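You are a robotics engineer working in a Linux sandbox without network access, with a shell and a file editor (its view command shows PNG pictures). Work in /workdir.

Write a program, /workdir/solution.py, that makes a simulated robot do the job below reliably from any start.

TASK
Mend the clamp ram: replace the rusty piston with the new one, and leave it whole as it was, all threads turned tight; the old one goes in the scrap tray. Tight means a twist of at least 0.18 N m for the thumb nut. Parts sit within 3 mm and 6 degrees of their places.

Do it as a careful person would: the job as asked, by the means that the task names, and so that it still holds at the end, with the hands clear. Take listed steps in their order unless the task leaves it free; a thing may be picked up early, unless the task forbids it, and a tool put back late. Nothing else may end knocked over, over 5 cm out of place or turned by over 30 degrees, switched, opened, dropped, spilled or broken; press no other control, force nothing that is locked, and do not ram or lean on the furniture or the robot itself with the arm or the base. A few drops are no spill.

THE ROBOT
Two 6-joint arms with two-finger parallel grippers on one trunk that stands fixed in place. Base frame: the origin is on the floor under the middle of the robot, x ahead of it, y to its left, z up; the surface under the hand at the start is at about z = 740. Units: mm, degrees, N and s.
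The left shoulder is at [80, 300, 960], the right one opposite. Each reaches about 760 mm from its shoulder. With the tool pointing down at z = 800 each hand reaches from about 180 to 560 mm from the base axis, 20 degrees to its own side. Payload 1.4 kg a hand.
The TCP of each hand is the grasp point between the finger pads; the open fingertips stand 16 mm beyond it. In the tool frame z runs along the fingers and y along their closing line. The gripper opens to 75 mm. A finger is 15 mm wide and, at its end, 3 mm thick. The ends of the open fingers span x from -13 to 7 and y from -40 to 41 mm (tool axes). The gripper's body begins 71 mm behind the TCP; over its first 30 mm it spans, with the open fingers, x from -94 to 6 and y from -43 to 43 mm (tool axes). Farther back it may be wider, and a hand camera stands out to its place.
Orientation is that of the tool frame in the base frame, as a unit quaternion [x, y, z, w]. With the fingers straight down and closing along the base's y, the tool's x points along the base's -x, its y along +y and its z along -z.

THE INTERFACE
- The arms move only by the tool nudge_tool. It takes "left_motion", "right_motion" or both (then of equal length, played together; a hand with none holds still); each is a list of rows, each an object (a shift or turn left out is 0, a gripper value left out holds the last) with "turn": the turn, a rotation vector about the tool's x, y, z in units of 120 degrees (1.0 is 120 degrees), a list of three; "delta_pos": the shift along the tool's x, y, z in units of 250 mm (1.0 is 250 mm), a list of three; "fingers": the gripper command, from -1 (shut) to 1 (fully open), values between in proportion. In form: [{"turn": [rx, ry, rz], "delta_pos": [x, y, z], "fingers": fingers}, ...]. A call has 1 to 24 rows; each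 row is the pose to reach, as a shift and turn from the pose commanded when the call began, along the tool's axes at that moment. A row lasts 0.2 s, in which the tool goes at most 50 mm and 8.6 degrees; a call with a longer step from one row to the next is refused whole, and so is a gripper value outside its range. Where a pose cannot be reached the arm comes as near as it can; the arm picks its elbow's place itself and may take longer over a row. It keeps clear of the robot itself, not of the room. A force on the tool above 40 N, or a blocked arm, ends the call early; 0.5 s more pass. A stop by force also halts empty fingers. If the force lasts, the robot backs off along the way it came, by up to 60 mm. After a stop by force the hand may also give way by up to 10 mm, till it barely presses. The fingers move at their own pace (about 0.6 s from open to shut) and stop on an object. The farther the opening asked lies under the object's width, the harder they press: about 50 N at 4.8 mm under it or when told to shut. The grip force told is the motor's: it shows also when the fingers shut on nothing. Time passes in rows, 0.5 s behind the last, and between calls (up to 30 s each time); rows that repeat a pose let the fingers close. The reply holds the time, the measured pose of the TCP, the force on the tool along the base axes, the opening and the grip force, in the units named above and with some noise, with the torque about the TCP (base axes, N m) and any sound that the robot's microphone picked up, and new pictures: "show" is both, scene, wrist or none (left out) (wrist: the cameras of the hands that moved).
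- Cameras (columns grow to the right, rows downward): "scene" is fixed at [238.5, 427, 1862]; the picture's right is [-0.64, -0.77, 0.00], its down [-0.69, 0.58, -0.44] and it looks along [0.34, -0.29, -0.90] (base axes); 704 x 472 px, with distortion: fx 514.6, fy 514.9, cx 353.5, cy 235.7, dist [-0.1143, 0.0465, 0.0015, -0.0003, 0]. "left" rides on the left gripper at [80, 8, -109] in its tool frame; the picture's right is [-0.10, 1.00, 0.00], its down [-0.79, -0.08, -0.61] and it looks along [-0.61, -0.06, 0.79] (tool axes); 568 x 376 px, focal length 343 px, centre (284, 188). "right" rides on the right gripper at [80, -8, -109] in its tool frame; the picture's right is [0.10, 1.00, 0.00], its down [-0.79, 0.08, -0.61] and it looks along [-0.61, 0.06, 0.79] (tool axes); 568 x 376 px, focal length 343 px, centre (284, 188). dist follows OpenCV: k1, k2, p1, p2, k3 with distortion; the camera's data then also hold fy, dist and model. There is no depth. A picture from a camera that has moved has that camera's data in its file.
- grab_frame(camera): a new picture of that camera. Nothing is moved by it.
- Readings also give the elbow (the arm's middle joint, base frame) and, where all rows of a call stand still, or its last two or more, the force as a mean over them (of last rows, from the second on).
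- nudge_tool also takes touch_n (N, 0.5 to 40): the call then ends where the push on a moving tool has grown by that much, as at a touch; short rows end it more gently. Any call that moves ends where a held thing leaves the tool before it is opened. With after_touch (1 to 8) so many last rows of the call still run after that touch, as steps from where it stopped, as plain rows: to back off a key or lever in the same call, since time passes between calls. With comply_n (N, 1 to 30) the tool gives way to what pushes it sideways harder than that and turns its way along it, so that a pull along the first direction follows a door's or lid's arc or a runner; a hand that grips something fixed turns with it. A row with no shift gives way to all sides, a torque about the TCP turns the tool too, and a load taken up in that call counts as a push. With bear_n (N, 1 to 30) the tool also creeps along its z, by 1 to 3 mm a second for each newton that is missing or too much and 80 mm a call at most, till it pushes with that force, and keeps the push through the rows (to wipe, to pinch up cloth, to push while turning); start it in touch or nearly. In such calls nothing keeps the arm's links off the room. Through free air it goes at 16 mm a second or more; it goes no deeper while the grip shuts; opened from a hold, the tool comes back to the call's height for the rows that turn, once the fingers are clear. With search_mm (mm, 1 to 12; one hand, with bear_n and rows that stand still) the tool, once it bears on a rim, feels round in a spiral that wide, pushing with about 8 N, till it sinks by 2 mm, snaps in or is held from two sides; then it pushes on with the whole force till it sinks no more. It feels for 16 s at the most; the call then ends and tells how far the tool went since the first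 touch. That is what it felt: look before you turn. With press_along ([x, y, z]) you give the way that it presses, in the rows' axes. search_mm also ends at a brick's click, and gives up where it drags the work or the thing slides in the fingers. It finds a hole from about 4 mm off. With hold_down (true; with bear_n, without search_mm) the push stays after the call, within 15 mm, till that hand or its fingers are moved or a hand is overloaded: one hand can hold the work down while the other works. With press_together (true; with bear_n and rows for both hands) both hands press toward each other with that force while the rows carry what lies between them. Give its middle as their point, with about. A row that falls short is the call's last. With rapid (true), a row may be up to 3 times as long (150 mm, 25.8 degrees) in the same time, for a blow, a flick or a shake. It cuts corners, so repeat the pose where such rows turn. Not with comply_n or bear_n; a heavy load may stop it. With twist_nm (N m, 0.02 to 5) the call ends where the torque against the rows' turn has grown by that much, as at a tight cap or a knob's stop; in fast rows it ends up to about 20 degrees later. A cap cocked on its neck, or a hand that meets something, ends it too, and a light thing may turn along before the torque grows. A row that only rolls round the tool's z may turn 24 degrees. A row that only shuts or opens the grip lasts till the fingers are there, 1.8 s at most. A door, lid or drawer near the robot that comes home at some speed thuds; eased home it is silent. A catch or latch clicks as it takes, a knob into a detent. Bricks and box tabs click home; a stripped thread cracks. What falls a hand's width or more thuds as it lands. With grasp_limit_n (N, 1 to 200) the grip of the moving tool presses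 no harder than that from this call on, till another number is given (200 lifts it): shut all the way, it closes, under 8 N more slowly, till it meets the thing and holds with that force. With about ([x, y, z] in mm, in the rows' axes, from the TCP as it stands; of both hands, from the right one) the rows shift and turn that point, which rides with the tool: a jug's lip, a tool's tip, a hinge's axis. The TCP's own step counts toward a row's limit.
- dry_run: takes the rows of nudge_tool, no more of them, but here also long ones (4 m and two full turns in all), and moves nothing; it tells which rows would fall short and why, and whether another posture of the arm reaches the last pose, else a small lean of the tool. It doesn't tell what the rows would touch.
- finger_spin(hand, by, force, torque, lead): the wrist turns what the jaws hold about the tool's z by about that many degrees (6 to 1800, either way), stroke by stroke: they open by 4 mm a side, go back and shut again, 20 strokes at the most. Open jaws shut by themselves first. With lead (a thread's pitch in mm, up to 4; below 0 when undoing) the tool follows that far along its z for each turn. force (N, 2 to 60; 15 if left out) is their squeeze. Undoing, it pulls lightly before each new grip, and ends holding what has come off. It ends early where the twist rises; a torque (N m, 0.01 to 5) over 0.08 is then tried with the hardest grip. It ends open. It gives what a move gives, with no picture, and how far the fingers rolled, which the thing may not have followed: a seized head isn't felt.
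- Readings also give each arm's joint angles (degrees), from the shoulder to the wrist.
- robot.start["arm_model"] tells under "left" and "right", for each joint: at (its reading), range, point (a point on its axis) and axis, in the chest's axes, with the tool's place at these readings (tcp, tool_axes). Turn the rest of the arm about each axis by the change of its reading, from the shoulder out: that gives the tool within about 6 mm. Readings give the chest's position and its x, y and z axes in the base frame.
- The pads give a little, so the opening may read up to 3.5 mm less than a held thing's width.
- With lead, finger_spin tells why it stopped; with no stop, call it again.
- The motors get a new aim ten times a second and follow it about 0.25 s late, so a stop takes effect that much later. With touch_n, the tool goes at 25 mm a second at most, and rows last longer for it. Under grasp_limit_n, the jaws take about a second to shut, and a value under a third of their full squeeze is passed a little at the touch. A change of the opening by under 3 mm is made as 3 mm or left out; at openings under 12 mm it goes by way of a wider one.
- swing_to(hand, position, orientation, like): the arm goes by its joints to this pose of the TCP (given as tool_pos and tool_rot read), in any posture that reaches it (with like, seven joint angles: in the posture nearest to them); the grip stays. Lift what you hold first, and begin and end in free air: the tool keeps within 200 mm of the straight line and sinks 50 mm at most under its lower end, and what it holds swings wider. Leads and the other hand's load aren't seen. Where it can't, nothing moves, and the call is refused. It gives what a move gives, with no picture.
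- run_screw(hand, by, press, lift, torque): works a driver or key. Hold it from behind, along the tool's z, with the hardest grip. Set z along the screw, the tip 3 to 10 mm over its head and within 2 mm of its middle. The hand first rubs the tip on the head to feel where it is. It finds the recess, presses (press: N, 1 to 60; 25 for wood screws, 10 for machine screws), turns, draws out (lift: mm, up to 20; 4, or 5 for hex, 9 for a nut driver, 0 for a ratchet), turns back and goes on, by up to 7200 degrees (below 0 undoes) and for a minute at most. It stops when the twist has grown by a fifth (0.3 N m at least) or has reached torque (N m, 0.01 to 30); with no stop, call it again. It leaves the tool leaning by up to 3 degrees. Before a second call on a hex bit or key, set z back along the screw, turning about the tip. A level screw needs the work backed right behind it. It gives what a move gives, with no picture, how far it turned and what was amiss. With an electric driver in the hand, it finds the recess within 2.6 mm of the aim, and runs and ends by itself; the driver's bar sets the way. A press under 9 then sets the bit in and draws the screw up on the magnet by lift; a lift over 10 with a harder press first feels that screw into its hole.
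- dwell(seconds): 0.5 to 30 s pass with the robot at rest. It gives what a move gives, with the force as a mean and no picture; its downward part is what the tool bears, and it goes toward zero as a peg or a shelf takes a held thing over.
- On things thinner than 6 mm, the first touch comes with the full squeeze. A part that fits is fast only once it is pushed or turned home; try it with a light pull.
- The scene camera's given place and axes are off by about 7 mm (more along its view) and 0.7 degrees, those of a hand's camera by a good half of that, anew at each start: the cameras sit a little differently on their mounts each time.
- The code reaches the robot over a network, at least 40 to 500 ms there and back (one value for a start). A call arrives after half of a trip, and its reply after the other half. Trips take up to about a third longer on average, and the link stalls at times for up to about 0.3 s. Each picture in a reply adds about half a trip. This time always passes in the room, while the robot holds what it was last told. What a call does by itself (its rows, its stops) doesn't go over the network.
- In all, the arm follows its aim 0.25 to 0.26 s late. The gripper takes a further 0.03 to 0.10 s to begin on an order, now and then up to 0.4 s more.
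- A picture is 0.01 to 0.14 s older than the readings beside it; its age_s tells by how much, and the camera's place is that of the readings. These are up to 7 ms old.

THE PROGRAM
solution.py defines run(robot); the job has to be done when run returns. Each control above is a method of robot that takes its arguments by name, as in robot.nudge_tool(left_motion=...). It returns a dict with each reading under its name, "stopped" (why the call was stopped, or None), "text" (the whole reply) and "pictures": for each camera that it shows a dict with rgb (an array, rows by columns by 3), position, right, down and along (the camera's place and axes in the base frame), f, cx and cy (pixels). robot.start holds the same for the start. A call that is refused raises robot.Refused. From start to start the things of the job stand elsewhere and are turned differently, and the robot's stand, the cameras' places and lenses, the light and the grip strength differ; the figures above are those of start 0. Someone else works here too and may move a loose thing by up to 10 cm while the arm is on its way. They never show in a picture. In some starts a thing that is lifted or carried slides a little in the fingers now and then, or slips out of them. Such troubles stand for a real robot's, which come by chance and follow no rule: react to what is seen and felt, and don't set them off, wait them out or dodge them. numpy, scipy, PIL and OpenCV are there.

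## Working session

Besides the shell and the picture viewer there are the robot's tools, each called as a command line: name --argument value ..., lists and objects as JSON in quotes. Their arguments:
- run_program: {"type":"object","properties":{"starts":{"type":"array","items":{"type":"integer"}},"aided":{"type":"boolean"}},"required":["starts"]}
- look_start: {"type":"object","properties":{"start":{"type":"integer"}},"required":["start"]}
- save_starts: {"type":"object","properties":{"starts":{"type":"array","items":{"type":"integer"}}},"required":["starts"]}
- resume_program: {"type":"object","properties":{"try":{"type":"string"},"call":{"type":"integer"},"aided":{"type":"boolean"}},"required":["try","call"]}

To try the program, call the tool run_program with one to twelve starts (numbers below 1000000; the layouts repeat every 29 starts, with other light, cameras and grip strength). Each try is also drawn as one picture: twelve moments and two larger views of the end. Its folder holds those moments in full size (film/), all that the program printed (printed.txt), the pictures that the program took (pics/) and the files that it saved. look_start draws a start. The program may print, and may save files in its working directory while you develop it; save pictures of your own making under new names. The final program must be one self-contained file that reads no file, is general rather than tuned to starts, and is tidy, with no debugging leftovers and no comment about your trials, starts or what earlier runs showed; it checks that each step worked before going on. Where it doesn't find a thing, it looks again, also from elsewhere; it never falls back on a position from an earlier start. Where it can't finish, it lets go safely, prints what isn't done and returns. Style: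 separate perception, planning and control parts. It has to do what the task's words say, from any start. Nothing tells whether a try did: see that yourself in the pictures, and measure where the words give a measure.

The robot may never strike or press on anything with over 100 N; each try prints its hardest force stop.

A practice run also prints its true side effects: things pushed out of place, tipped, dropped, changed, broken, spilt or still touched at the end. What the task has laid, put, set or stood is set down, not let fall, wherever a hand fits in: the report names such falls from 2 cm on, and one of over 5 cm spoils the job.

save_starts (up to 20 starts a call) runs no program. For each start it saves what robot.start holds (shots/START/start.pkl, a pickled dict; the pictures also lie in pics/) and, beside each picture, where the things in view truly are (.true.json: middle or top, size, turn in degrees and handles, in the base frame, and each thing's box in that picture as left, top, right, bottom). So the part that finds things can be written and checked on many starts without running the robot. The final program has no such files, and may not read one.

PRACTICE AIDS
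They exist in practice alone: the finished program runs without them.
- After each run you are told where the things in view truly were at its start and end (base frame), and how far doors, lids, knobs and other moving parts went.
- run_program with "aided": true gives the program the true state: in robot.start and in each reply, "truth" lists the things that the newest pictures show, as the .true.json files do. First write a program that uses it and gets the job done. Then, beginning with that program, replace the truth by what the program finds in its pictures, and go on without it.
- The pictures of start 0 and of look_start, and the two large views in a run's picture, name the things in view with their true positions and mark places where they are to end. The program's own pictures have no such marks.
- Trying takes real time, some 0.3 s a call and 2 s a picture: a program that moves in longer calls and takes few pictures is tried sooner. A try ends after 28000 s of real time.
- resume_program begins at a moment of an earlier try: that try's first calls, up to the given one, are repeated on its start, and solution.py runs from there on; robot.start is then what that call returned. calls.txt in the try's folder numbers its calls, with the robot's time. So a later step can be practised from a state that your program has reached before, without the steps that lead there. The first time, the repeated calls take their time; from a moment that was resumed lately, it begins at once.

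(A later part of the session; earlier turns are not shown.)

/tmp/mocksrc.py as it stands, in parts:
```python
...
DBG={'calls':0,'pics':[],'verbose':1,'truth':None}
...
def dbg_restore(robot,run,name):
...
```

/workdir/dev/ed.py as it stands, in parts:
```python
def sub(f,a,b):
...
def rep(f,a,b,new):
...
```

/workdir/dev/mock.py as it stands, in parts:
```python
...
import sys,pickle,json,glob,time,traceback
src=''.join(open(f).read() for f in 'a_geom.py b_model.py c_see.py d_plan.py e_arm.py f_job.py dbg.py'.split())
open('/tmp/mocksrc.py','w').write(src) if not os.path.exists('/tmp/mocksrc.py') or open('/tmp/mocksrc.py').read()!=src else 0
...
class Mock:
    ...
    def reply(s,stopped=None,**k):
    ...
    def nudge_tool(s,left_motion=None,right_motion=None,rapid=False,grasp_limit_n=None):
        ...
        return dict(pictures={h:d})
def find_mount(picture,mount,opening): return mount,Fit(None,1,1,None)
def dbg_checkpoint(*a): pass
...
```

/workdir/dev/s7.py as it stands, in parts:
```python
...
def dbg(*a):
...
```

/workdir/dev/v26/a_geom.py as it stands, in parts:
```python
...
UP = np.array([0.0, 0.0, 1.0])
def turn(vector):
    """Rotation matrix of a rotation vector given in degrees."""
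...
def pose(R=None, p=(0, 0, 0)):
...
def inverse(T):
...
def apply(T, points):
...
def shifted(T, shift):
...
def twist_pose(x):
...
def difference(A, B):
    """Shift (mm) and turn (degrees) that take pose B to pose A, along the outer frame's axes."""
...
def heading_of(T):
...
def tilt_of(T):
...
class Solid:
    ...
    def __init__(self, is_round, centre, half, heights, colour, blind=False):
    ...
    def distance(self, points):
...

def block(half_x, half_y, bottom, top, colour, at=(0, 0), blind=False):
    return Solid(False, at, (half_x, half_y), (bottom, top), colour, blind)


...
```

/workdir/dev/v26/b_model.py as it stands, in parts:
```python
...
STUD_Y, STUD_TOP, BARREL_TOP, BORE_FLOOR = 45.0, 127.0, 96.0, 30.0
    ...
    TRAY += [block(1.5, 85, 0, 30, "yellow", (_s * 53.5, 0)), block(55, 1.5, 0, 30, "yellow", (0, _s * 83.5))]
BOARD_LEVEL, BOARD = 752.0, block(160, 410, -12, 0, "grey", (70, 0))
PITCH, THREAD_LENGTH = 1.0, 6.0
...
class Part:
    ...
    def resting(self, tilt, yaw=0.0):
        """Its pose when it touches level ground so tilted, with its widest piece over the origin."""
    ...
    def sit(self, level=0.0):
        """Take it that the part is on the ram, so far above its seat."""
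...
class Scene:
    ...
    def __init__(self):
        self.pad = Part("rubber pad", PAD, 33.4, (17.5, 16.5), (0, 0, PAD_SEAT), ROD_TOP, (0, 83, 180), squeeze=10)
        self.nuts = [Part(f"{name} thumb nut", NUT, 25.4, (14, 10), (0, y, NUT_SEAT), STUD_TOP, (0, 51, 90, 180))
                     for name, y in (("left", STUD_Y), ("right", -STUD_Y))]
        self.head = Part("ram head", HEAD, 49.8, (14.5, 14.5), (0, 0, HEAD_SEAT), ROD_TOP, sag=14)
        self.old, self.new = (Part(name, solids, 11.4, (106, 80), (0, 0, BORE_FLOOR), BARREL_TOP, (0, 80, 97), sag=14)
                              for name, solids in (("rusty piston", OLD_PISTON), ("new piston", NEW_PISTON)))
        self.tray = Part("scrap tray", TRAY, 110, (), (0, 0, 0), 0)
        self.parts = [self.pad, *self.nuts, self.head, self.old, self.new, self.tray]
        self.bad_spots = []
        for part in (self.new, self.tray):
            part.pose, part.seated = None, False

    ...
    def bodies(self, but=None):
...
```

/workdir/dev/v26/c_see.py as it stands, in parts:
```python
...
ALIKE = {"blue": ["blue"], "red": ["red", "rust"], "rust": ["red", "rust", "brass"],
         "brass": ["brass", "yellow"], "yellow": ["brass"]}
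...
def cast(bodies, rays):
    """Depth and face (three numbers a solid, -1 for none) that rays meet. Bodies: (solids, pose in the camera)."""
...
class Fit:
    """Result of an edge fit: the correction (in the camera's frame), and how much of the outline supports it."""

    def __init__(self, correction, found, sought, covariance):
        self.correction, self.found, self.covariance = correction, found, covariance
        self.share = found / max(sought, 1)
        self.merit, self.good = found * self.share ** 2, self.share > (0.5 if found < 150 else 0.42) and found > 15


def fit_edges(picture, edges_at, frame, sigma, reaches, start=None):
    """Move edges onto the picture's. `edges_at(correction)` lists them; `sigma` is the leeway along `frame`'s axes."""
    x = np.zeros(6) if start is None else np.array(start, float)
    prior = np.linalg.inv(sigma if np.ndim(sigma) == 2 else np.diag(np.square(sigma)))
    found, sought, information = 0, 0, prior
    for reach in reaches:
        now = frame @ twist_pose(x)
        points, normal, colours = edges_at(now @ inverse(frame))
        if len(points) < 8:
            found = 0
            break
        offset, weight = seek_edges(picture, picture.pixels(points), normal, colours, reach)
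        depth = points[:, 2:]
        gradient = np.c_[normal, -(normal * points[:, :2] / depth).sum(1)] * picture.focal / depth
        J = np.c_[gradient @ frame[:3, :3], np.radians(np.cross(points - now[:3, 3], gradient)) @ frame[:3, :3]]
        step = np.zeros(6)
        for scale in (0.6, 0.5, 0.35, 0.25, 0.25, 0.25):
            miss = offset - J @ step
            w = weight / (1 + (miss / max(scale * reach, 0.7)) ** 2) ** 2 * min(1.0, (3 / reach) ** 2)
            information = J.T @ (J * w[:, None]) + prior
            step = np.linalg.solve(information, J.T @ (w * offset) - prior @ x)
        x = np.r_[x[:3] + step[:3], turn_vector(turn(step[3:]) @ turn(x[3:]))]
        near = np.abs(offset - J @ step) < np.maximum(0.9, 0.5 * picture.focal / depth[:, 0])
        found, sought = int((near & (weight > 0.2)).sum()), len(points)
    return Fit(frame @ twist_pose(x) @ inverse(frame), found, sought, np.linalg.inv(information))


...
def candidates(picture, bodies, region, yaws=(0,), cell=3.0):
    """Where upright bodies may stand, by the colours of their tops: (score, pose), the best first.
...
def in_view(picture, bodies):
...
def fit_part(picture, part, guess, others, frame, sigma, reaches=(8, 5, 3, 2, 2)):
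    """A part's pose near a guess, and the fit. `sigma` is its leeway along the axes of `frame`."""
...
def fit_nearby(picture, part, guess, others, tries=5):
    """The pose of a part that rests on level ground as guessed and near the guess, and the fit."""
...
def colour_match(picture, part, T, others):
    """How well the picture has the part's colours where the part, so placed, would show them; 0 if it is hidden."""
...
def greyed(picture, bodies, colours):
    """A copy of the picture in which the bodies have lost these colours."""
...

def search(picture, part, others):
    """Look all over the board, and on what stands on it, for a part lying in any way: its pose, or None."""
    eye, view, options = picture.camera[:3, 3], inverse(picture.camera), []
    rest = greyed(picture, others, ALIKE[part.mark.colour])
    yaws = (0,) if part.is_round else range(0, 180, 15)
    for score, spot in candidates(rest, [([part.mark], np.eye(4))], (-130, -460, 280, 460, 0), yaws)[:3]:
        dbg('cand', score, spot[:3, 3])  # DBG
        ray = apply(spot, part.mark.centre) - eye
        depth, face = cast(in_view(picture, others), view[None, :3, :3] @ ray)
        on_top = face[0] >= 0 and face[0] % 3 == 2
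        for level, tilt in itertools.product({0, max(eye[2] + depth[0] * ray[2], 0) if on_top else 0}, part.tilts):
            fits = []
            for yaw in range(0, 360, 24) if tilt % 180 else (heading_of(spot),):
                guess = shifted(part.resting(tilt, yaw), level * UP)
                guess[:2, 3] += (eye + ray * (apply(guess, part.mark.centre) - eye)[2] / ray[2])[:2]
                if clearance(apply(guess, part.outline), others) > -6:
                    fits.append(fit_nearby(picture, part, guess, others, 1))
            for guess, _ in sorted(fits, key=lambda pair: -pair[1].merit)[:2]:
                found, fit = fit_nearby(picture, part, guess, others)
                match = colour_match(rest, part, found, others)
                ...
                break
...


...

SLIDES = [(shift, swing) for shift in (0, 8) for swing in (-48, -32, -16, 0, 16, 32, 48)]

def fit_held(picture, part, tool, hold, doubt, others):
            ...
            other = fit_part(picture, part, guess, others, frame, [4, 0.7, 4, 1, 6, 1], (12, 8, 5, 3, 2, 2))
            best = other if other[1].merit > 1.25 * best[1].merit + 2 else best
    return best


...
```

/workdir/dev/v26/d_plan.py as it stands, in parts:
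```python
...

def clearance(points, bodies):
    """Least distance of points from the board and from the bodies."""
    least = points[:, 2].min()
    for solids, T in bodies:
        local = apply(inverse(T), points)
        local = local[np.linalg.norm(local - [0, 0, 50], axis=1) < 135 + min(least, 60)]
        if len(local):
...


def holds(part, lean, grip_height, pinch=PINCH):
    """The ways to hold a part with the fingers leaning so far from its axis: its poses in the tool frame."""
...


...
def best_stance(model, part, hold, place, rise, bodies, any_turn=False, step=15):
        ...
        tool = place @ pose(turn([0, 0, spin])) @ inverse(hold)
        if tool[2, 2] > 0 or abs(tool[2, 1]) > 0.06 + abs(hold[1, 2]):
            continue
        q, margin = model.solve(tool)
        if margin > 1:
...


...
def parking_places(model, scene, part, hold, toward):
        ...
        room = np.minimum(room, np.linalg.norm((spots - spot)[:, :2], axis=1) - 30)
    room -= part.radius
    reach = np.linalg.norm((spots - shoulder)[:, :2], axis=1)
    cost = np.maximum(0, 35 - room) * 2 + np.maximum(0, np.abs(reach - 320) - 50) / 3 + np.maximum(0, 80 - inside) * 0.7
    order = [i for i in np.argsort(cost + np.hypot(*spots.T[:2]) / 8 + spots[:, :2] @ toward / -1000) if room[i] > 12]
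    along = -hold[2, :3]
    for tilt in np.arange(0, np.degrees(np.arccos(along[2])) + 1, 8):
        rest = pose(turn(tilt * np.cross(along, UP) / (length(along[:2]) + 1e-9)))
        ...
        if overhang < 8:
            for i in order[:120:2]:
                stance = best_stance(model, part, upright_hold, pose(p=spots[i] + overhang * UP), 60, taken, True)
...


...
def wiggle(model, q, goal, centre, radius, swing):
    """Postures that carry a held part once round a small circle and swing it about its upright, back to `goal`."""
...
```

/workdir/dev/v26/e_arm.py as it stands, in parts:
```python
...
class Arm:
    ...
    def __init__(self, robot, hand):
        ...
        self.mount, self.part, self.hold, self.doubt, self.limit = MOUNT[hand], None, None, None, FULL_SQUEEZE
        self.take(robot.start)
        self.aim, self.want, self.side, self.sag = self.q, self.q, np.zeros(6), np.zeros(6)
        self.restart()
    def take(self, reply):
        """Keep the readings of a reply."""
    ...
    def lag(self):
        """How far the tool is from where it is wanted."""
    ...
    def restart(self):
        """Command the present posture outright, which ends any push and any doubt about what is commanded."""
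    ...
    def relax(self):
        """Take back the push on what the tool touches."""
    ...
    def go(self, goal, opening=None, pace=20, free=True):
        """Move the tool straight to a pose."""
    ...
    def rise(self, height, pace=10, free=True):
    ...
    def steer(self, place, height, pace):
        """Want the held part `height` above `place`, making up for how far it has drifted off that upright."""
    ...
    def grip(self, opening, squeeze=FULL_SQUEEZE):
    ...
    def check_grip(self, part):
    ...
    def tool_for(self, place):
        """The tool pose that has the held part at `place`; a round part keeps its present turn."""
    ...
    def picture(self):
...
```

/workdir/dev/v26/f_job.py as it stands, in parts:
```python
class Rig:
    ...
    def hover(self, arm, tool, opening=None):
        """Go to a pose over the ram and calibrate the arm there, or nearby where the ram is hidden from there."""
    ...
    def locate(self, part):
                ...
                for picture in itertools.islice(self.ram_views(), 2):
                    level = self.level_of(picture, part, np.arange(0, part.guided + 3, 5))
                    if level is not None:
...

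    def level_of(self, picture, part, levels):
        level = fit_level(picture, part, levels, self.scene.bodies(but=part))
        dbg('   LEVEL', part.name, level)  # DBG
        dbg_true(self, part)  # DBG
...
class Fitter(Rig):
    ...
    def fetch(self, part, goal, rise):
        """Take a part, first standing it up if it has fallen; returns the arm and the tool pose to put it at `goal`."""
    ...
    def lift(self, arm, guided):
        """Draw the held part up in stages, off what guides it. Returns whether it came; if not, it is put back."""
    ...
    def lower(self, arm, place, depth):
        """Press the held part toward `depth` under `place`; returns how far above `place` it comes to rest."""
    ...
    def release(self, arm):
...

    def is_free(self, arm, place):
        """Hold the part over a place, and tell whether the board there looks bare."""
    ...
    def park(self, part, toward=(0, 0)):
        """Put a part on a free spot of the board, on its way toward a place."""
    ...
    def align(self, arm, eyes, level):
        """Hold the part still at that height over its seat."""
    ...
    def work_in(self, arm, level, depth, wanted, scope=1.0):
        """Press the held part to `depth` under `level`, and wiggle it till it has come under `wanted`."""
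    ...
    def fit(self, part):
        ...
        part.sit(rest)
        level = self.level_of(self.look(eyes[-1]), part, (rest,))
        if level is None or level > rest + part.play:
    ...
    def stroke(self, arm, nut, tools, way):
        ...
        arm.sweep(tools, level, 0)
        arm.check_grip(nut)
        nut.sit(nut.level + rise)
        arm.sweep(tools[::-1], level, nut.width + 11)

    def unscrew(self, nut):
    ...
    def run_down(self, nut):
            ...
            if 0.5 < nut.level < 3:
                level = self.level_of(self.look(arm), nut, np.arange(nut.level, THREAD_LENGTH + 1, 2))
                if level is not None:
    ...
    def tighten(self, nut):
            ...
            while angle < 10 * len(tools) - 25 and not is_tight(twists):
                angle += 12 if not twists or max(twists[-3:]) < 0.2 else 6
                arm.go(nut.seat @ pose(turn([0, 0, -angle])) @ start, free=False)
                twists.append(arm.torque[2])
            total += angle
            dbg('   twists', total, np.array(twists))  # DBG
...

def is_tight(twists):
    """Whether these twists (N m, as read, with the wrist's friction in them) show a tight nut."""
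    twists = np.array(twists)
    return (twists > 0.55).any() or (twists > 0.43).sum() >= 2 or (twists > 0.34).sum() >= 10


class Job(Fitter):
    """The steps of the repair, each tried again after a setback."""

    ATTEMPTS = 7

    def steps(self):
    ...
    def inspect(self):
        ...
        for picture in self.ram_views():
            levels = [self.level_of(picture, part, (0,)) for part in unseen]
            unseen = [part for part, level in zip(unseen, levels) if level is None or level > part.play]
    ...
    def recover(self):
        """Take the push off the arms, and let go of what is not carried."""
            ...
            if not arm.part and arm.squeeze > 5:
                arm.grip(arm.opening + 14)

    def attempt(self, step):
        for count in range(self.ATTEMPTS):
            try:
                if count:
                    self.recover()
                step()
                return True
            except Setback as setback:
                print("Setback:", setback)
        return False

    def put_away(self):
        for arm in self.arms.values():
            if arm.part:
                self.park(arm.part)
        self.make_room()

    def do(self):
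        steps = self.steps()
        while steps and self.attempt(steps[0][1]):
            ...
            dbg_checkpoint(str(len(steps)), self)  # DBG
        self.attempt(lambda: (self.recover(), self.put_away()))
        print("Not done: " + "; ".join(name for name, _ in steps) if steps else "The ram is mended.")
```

```bash
cd /workdir/dev; python3 - <<'E'
from ed import *
# share weighting
sub('c_see.py','''    def __init__(self, correction, found, sought, covariance):
        self.correction, self.found, self.covariance = correction, found, covariance
        self.share = found / max(sought, 1)
''','''    def __init__(self, correction, found, share, covariance):
        self.correction, self.found, self.share, self.covariance = correction, found, share, covariance
''')
sub('c_see.py','    found, sought, information = 0, 0, prior\n','    found, share, information = 0, 0.0, prior\n')
sub('c_see.py','''            found = 0
            break''','''            found, share = 0, 0.0
            break''')
sub('c_see.py','''        near = np.abs(offset - J @ step) < np.maximum(0.9, 0.5 * picture.focal / depth[:, 0])
        found, sought = int((near & (weight > 0.2)).sum()), len(points)
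    return Fit(frame @ twist_pose(x) @ inverse(frame), found, sought, np.linalg.inv(information))''','''        met = (np.abs(offset - J @ step) < np.maximum(0.9, 0.5 * picture.focal / depth[:, 0])) & (weight > 0.2)
        faint = (colours[0] == colours[1]) & (weight <= 0.2)
        found, share = int(met.sum()), met.sum() / (len(points) - 0.7 * faint.sum())
    return Fit(frame @ twist_pose(x) @ inverse(frame), found, share, np.linalg.inv(information))''')
sub('c_see.py','''Result of an edge fit: the correction (in the camera's frame), and how much of the outline supports it."""''','''Result of an edge fit: the correction (in the camera's frame), and how much of the outline supports it.

    An edge between faces of one colour may be too faint to see, so its absence counts little against the `share`.
    """''')
sub('c_see.py','other[1].merit > 1.25 * best[1].merit + 2','other[1].merit > 1.6 * best[1].merit + 3')
rep('c_see.py','def search(','SLIDES =','''def fit_propped(picture, part, guess, others):
    """The pose of a part that lies about as guessed but is propped up by something, and the fit."""
    centre, fits = apply(guess, part.mark.centre), []
    nearer = (picture.camera[:3, 3] - centre) / (picture.camera[2, 3] - centre[2])
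    for tilt, axis in itertools.product((10, 22), guess[:3, :2].T.tolist() + (-guess[:3, :2].T).tolist()):
        frame = pose(p=centre + nearer * part.radius * np.radians(tilt) / 2)
        start = frame @ pose(turn(tilt * np.array(axis))) @ shifted(guess, -centre)
        fits.append(fit_part(picture, part, start, others, frame, [9, 9, 5, 9, 9, 9], (14, 10, 7, 5, 3, 2, 2)))
    return max(fits, key=lambda pair: pair[1].merit)


def postures_at(picture, part, spot, others):
    """Fits of a part whose widest piece shows at `spot`, on whatever is there and in each way it can lie."""
    eye, fits = picture.camera[:3, 3], []
    ray = apply(spot, part.mark.centre) - eye
    depth, face = cast(in_view(picture, others), (ray @ picture.camera[:3, :3])[None])
    levels = [max(eye[2] + depth[0] * ray[2], 0)] if face[0] >= 0 and face[0] % 3 == 2 else []
    outside = (np.abs(spot[:2, 3] - BOARD.centre[:2]) - BOARD.half[:2]).max()
    for tilt, level in itertools.product(part.tilts, [0] * int(outside < 20) + [TABLE] * int(outside > -10) + levels):
        rough = []
        for yaw in range(0, 360, 24) if tilt % 180 else (heading_of(spot),):
            guess = shifted(part.resting(tilt, yaw), level * UP)
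            guess[:2, 3] += (eye + ray * (apply(guess, part.mark.centre) - eye)[2] / ray[2])[:2]
            if gap_to(apply(guess, part.outline), others) > -6 or not tilt:
                rough.append(fit_nearby(picture, part, guess, others, 1))
        for guess, _ in sorted(rough, key=lambda pair: -pair[1].merit)[:2]:
            fits.append(fit_nearby(picture, part, guess, others))
        if any(fit.share > (0.75 if part.height > 100 else 0.9) and fit.found > part.least_seen for _, fit in fits):
            break
    return fits


def search(picture, part, others):
    """Look all over the board, and on what stands on it, for a part lying in any way: its pose, or None."""
    rest, options = greyed(picture, others, ALIKE[part.mark.colour]), []
    yaws = (0,) if part.is_round else range(0, 180, 15)
    for score, spot in candidates(rest, [([part.mark], np.eye(4))], (-160, -520, 280, 520, 0), yaws)[:3]:
        dbg('cand', score, spot[:3, 3])  # DBG
        fits = postures_at(picture, part, spot, others)
        guess, best = max(fits, key=lambda pair: pair[1].merit)
        if best.share < 0.68 and part.grips:
            propped = fit_propped(picture, part, guess, others)
            fits += [propped] * (propped[1].share > 0.65 and propped[1].merit > 1.5 * best.merit).item()
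        for found, fit in fits:
            match = colour_match(rest, part, found, others)
            dbg('   option', tilt_of(found), found[:3, 3], heading_of(found), fit.share, fit.found, match)  # DBG
            if fit.good and fit.found > part.least_seen and match > 0.35:
                options.append((fit.merit * match * (1.15 if tilt_of(found) < 1 else 1), fit.share, found))
        if any(share > 0.65 for _, share, _ in options):
            break
    return max(options, key=lambda option: option[0])[2] if options else None


def fit_level(picture, part, expected, others):
    """How far above its seat a part on the ram is, likeliest as `expected`; None where it is not there."""
    guesses = [shifted(part.seat, level * UP) for level in (expected, *np.arange(0, part.guided + 3, 4))]
    fits = [fit_part(picture, part, guess, others, guess, [1, 1, 3, 1, 1, 1], (5, 3, 2, 2)) for guess in guesses]
    found, fit = max(fits, key=lambda pair: pair[1].merit * (1.15 if pair is fits[0] else 1))
    return max(found[2, 3] - part.seat[2, 3], 0) if fit.good else None


''')
sub('c_see.py','''fits += [propped] * (propped[1].share > 0.65 and propped[1].merit > 1.5 * best.merit).item()''','''if propped[1].share > 0.65 and propped[1].merit > 1.5 * best.merit:
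                fits.append(propped)''')
sub('b_model.py','BOARD_LEVEL, BOARD = 752.0, block(160, 410, -12, 0, "grey", (70, 0))','BOARD_LEVEL, TABLE = 752.0, -12.0\nBOARD = block(160, 410, TABLE, 0, "grey", (70, 0))')
sub('b_model.py','''(0, 0, BORE_FLOOR), BARREL_TOP, (0, 80, 97), sag=14)
''','''(0, 0, BORE_FLOOR), BARREL_TOP, (0, 97, 80, 55), 14)
''')
rep('d_plan.py','def clearance(','def holds(','''def clearance(points, bodies):
    """Least distance of points from the table, the board and the bodies."""
    return min(points[:, 2].min() - TABLE, BOARD.distance(points).min(), gap_to(points, bodies))


''')
sub('a_geom.py','''def block(half_x''','''def gap_to(points, bodies):
    """Least distance of points from bodies (solids, pose), as far as it matters."""
    least = 60.0
    for solids, T in bodies:
        local = apply(inverse(T), points)
        local = local[np.linalg.norm(local - [0, 0, 50], axis=1) < 125 + least]
        if len(local):
            least = min([least] + [solid.distance(local).min() for solid in solids])
    return least


def block(half_x''')
sub('d_plan.py','''        if tool[2, 2] > 0 or abs(tool[2, 1]) > 0.06 + abs(hold[1, 2]):
            continue
''','''        if tool[2, 2] > 0 or part.is_round and abs(tool[2, 1]) > 0.06 + abs(hold[1, 2]):
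            continue
        if any_turn and gap_to(apply(tool @ hold, part.outline), bodies) < 14:
            continue
''')
sub('d_plan.py','''    room -= part.radius
    reach = np.linalg.norm((spots - shoulder)[:, :2], axis=1)
    cost = np.maximum(0, 35 - room) * 2 + np.maximum(0, np.abs(reach - 320) - 50) / 3 + np.maximum(0, 80 - inside) * 0.7
    order = [i for i in np.argsort(cost + np.hypot(*spots.T[:2]) / 8 + spots[:, :2] @ toward / -1000) if room[i] > 12]
''','''    reach = np.linalg.norm((spots - shoulder)[:, :2], axis=1)
    cost = (2 * np.maximum(0, 35 + part.radius - room) + 0.7 * np.maximum(0, 80 - inside)
            + np.maximum(0, np.abs(reach - 320) - 50) / 3 + np.hypot(*spots.T[:2]) / 8 - spots[:, :2] @ toward / 1000)
    order = [i for i in np.argsort(cost) if room[i] > part.mark.half[0] + 12 and reach[i] < 600]
''')
sub('d_plan.py','for i in order[:120:2]:','for i in order[::2]:')
# job
sub('f_job.py','level = self.level_of(picture, part, np.arange(0, part.guided + 3, 5))','level = self.level_of(picture, part)')
rep('f_job.py','    def level_of(',"        dbg('   LEVEL'",'''    def level_of(self, picture, part, expected=0.0):
        level = fit_level(picture, part, expected, self.scene.bodies(but=part))
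''')
sub('f_job.py','part, (rest,))','part, rest)')
sub('f_job.py','nut, np.arange(nut.level, THREAD_LENGTH + 1, 2))','nut, nut.level)')
sub('f_job.py','self.level_of(picture, part, (0,))','self.level_of(picture, part)')
sub('f_job.py','''        arm.check_grip(nut)
        nut.sit(nut.level + rise)
''','''        arm.check_grip(nut)
        arm.idle_twists.append(-way * arm.torque[2])
        nut.sit(nut.level + rise)
''')
sub('f_job.py','max(twists[-3:]) < 0.2 else 6','max(twists[-3:]) < 0.15 else 6')
sub('f_job.py','twists.append(arm.torque[2])\n            total','twists.append(arm.torque[2] - np.median(arm.idle_twists))\n            total')
rep('f_job.py','def is_tight','class Job','''def is_tight(twists):
    """Whether these twists (N m, beyond the wrist's own friction) show a nut that is amply tight."""
    twists = np.array(twists)
    return (twists > 0.5).any() or (twists > 0.38).sum() >= 2 or (twists > 0.29).sum() >= 10


''')
sub('e_arm.py','''        self.take(robot.start)
''','''        self.idle_twists = [0.05]
        self.take(robot.start)
''')
rep('f_job.py','    def put_away(','    def do(','''    def put_away(self):
        """Set down what is still held, if need be right under the hand, and take the hands clear."""
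        for arm in self.arms.values():
            self.attempt(lambda: arm.part and self.park(arm.part), 2)
            self.attempt(lambda: arm.part and self.leave(arm), 2)
        self.attempt(self.make_room, 3)

''')
sub('f_job.py','''    def attempt(self, step):
        for count in range(self.ATTEMPTS):
            try:
                if count:
                    self.recover()
                step()
                return True
            except Setback as setback:
                print("Setback:", setback)
        return False
''','''    def attempt(self, step, tries=7):
        """Do a step, and again after each setback; returns whether it got done."""
        for _ in range(tries):
            try:
                if self.upset:
                    self.recover()
                step()
                return True
            except Setback as setback:
                print("Setback:", setback)
                self.upset = True
        return False
''')
sub('f_job.py','    ATTEMPTS = 7\n','    upset = False\n')
sub('f_job.py','''                arm.grip(arm.opening + 14)
''','''                arm.grip(arm.opening + 14)
        self.upset = False
''')
sub('f_job.py','self.attempt(lambda: (self.recover(), self.put_away()))','self.put_away()')
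sub('f_job.py','''    def is_free(self''','''    def leave(self, arm):
        """Lower the held part till it rests on whatever is under it, and let go."""
        for _ in range(40):
            if arm.lag[2] < 7:
                arm.rise(-8, free=False)
        self.release(arm)

    def is_free(self''')
sub('mock.py','Fit(None,1,1,None)','Fit(None,1,1.,None)')
E
cat > x7.py <<'E'
def exp(robot):
    job=dbg_restore(robot,'026_start67','5');DBG['verbose']=0
    for a in job.arms.values(): a.idle_twists=[.05]
    part=job.scene.nuts[1];rim=part.guided;seat=part.seat.copy();rng=np.random.default_rng(1)
    arm,tool=job.fetch(part,part.seat,rim+20);job.hover(arm,shifted(tool,(rim+20)*UP))
    def light(depth,radii):
        place=arm.tool_for(shifted(part.seat,rim*UP))@arm.hold
        job.lower(arm,place,8);c=arm.level
        if c<rim-4.5: return 0
        place=shifted(place,(c-rim)*UP)
        for k,r in enumerate(radii):
            arm.steer(place,-depth,4);arm.wiggle(r,0);dbg('   wiggle',r,difference(arm.load,place)[:3])
            if arm.level<c-1.8: return k+1
        return -1
    def builtin():
        place=arm.tool_for(shifted(part.seat,rim*UP))@arm.hold
        job.lower(arm,place,8);c=arm.level
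        if c<rim-4.5: return 0
        r=robot.nudge_tool(**{arm.hand+'_motion':[{}]*3},bear_n=6,search_mm=5,press_along=(-arm.tool[2,:3]).tolist());arm.take(r)
        dbg('   search',r['stopped'],[k for k in r if not k.startswith(('left','right','chest'))],r['text'][-330:].replace('\n',' | '))
        arm.restart()
        return 1 if arm.level<c-1.8 else -1
    def old():
        return 1 if job.work_in(arm,rim,11,rim-4.5) else -1
    for i in range(6):
        a=i*np.pi/3;off=np.array([np.cos(a),np.sin(a),0])*2.2
        for name,m in (('old',old),('light4',lambda:light(4,(1.5,2.5,3.5))),('builtin',builtin)):
            part.seat=shifted(seat,off);t=arm.reply['time']
            try:
                job.align(arm,[arm],rim+6);t=arm.reply['time'];res=m()
            except Setback as e: res=str(e);job.recover()
            print('TRIAL',name,off,res,round(arm.level-rim,1),round(arm.reply['time']-t,1))
            if not arm.part: return
            arm.relax();job.lift(arm,3)
E
sh mk.sh x0.py x7.py; python3 s7.py 024_start34 "scrap tray" 183 v; grep -n "PICK\|DONE\|cand" ../runs/026_start71/printed.txt | sed -n 1,16p; grep -a -A12 "slipped" ../runs/026_start71/printed.txt | head -30 | cut -c1-150
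```

```text
cand 0.82 [  56. -298.    0.]
   option 0.0 [  51.03 -299.86    1.94] 89.9 0.82 243 0.88
024_start34 183 (array([  51.03, -299.86,   16.94]), 90, 0) [(array([  51., -299.,   15.]), -90.0, 0)] 0.4
44:DONE find the ram 46.0 29.1
52:cand 0.98 [  68. -301.    0.]
58:cand 0.99 [  68. -310.    0.]
64:DONE find the scrap tray 50.0 55.6
72:cand 0.35 [ 56. 194.   0.]
80:cand 0.34 [-109.   71.    0.]
156:cand 0.3 [ 59. 194.   0.]
161:DONE find the new piston 64.5 59.4
163:PICK rubber pad left -30.0 16.0 tilt 0.0
217:DONE take off the rubber pad 106.3 59.4
270:PICK left thumb nut left -60.0 16.0 tilt 0.0
307:cand 0.91 [-40. 173.   0.]
378:cand 0.48 [ 68. 185.   0.]
463:cand 0.36 [-40. 170.   0.]
533:DONE take off the left thumb nut 230.0 59.4
588:PICK right thumb nut right 60.0 16.0 tilt 0.0
Setback: the left thumb nut slipped out of the fingers
[93] 216.7 l restart 0   p [-10.5 224.  130.2] F [-1.1  0.1 -1.1] Tz 0.01 w 0.0 39.5  
         sag [-0.1  -0.23 -0.49  0.06  0.06 -0.04]
[94] 217.9 l nudge 2  14.0 p [-10.5 223.8 130.2] F [-1.2  0.1 -1. ] Tz 0.01 w 14.0 0.1  
[95] 221.9 l nudge 16   p [-104.   246.1  205.4] F [ 5.8 -1.   1.5] Tz 0.08 w 14.0 0.0  
         sag [-0.06 -0.1  -0.17  0.05  0.01 -0.11]
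[96]   fit ram 0.77 513 [0.71 0.48 0.51 0.1  0.1  0.12]
   sight left [ 0.52  1.    0.77 -0.28 -0.1   0.07]
cand 0.91 [-40. 173.   0.]
[96]   fit left thumb nut 0.59 55 [ 0.87  0.62  1.86  0.69  0.69 10.  ]
[96]   fit left thumb nut 0.59 55 [ 0.87  0.62  1.86  0.69  0.69 10.  ]
[96]   fit left thumb nut 0.61 57 [ 0.87  0.62  1.86  0.69  0.69 10.  ]
[96]   fit left thumb nut 0.59 55 [ 0.87  0.62  1.86  0.69  0.69 10.  ]
```

resume_program --try "026_start67" --call 364 --aided true

```text
start 67: the program ran to its end; ended at 1088 s after 269 calls; force stops 0; side effects: ram nut2 is still touched; picture: runs/027_start67/film.png
truly, at the start (base frame, mm): new piston middle [634.0, 366.0, 816.0], turned -108.0 degrees; ram head middle [485.0, 160.0, 852.0], turned -90.0 degrees; rubber pad middle [485.0, 160.0, 908.0], turned -90.0 degrees; thumb nut middle [485.0, 205.0, 871.0], turned -90.0 degrees; thumb nut middle [485.0, 115.0, 871.0], turned -90.0 degrees; ram scrap top [535.0, -140.0, 756.0], turned -90.0 degrees; ram barrel middle [485.0, 160.0, 815.0], turned -90.0 degrees; scrap tray middle [535.0, -140.0, 767.0], turned -90.0 degrees; ram kit board middle [555.0, 160.0, 752.0], turned -90.0 degrees
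truly, at the end (base frame, mm): new piston middle [486.0, 160.0, 846.0], turned -123.0 degrees; ram head middle [486.0, 160.0, 852.0], turned -90.0 degrees; rubber pad middle [476.0, 310.0, 764.0], turned -75.0 degrees; thumb nut middle [486.0, 205.0, 872.0], turned -145.0 degrees; thumb nut middle [488.0, 113.0, 903.0], turned -150.0 degrees; rusty piston middle [540.0, -136.0, 820.0], turned -120.0 degrees; ram scrap top [535.0, -140.0, 756.0], turned -90.0 degrees; ram barrel middle [486.0, 160.0, 815.0], turned -90.0 degrees; ram kit board middle [555.0, 160.0, 752.0], turned -90.0 degrees; scrap tray middle [535.0, -140.0, 767.0], turned -90.0 degrees
55 -0.42  0.09  0.02]
      settle [ 2.06  0.74  0.08  0.15 -0.25  0.12]
         sag [ 0.04 -0.78  0.86 -0.72  0.08 -0.08]
      settle [ 0.59 -0.37 -1.16 -0.17  0.06 -0.12]
   lower [ 1.16 -0.76 -2.35 -0.27 -0.67] lag [ 0.91 -0.75  5.41]
   wiggle 1.5 [-1.08  0.82 -0.94]
   wiggle 2.5 [-1.95  0.83 -5.42]
TRIAL light4 [ 1.1  -1.91  0.  ] 2 -7.8 9.6
   lift lag [ 0.23 -0.2  -4.03  0.18  0.21  0.08] drift [ 0.9   0.28  9.88 -0.3  -1.1   0.08]
   lift lag [ 0.39 -0.42 -3.78  0.21  0.17 -0.  ] drift [ 0.66  0.04 10.12 -0.36 -1.05  0.01]
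         sag [ 0.01 -1.18  0.89 -0.62  0.02 -0.11]
[623]   fit ram 0.77 111 [0.16 0.17 0.33 0.13 0.11 0.2 ]
   sight left [ 0.51 -0.23  0.07 -0.11 -0.23 -0.13]
[623]   fit right thumb nut 0.86 51 [0.41 0.14 0.56 0.54 0.55 1.58]
   hold change True [-0.05  0.03  0.04 -0.01  0.01  0.  ]
      true right thumb nut [  1. -46. 140.] -150.0 1 mine [  0.  -46.4 137.9] -164.86 0.28
      settle [ 1.26 -0.6   6.93 -0.49 -0.63 -0.06]
         sag [ 0.02 -0.42 -0.39  0.38  0.17 -0.02]
      settle [-0.34  1.13 -0.87  0.34  0.51  0.06]
[625]   fit ram 0.71 111 [0.18 0.18 0.38 0.13 0.12 0.21]
   sight left [ 0.2  -0.11 -0.15  0.   -0.03 -0.02]
[625]   fit right thumb nut 0.77 44 [0.38 0.15 0.54 0.54 0.55 1.59]
   hold change True [ 0.04 -0.03 -0.04  0.01 -0.   -0.  ]
      true right thumb nut [  3. -47. 147.] -150.0 2 mine [  1.6 -48.  145.5] -165.01 1.6
      settle [-0.6   1.11 -3.72  0.46  0.86 -0.04]
         sag [ 0.03 -0.69  1.   -0.78  0.08  0.01]
      settle [-0.01 -0.39 -3.19 -0.13  0.4  -0.04]
         sag [-0.02 -0.54  0.29 -0.35  0.05  0.02]
      settle [ 0.75 -0.09  0.63 -0.21  0.07  0.24]
   lower [ 0.56 -1.01 -2.08 -0.06 -0.48] lag [0.9  0.22 5.93]
   search None ['stopped', 'text', 'time', 'the left tool went since the first touch', 'truth', 'pictures'] .1 | right_joint angles: [-14.6, -3.0, 0.0, 99.1, 72.6, 89.5, -4.9] | right_elbow: [66.1, -302.0, 1224.0] | left joints allow a turn about the tool's z of: [60.0, -170.0] | the left tool went since the first touch: [-0.1, -0.3, 0.1] | chest position: [-0.0, 0.1, 960.0] | chest axes: [[1.0, 0.0, 0.0002], [0.0, 1.0, 0.0], [-0.0002, 0.0, 1.0]]
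         sag [ 0.03 -0.51  0.34 -0.36 -0.1   0.02]
TRIAL builtin [ 1.1  -1.91  0.  ] -1 -1.7 19.6
   lift lag [-0.55  0.15 -0.   -0.01 -0.02 -0.  ] drift [-0.68  0.16 13.77  0.01  0.02 -0.  ]
   lift lag [-0.48 -0.35  1.09 -0.03 -0.12 -0.02] drift [ 0.14 -0.11 15.09 -0.02 -0.11  0.01]
         sag [-0.01 -0.28  0.07 -0.28 -0.12 -0.01]
```

```bash
cd /workdir; grep -a TRIAL /workdir/runs/027_start67/printed.txt; wc -l dev/*.py
```

```text
TRIAL old [2.2 0.  0. ] -1 -1.3 13.4
TRIAL light4 [2.2 0.  0. ] -1 -3.0 13.5
TRIAL builtin [2.2 0.  0. ] -1 -1.5 20.7
TRIAL old [1.1  1.91 0.  ] -1 -2.2 13.9
TRIAL light4 [1.1  1.91 0.  ] -1 -1.8 13.3
TRIAL builtin [1.1  1.91 0.  ] -1 -1.6 20.7
TRIAL old [-1.1   1.91  0.  ] -1 -2.7 13.4
TRIAL light4 [-1.1   1.91  0.  ] -1 -3.3 13.2
TRIAL builtin [-1.1   1.91  0.  ] -1 -2.2 20.2
TRIAL old [-2.2  0.   0. ] 1 -5.6 2.0
TRIAL light4 [-2.2  0.   0. ] 0 -6.4 1.9
TRIAL builtin [-2.2  0.   0. ] 0 -5.3 1.7
TRIAL old [-1.1  -1.91  0.  ] 1 -8.5 1.8
TRIAL light4 [-1.1  -1.91  0.  ] 0 -6.8 1.8
TRIAL builtin [-1.1  -1.91  0.  ] 0 -8.7 1.8
TRIAL old [ 1.1  -1.91  0.  ] -1 -2.6 13.3
TRIAL light4 [ 1.1  -1.91  0.  ] 2 -7.8 9.6
TRIAL builtin [ 1.1  -1.91  0.  ] -1 -1.7 19.6
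   171 dev/a_geom.py
   120 dev/b_model.py
    14 dev/ba.py
    64 dev/ba1.py
    16 dev/ba2.py
    31 dev/ba3.py
    38 dev/base.py
   458 dev/c_see.py
    16 dev/crop.py
   350 dev/d_plan.py
    51 dev/dbg.py
    14 dev/ds.py
    22 dev/e1.py
    28 dev/e2.py
    17 dev/e3.py
   209 dev/e_arm.py
     4 dev/ed.py
   609 dev/f_job.py
    65 dev/fing.py
    54 dev/geo1.py
    27 dev/k1.py
    29 dev/k2.py
    12 dev/k3.py
    16 dev/k4.py
    42 dev/kin.py
    10 dev/lg.py
   148 dev/mock.py
    15 dev/mont.py
   325 dev/old_c_see.py
   112 dev/old_e_arm.py
   262 dev/old_f_job.py
    31 dev/ov.py
    21 dev/reach.py
    20 dev/s1.py
    52 dev/s2.py
    14 dev/s3.py
    25 dev/s4.py
     7 dev/s5.py
    17 dev/s6.py
    18 dev/s7.py
    16 dev/s8.py
    11 dev/s9.py
    14 dev/t1.py
    17 dev/t10.py
    12 dev/t11.py
    11 dev/t12.py
    12 dev/t13.py
    13 dev/t2.py
    25 dev/t3.py
    10 dev/t4.py
    12 dev/t5.py
    11 dev/t6.py
    16 dev/t7.py
    25 dev/t8.py
    16 dev/t9.py
   110 dev/trk.py
     4 dev/x0.py
     2 dev/x1.py
    14 dev/x2.py
    28 dev/x3.py
    44 dev/x4.py
    19 dev/x5.py
     8 dev/x6.py
    34 dev/x7.py
  4038 total
```

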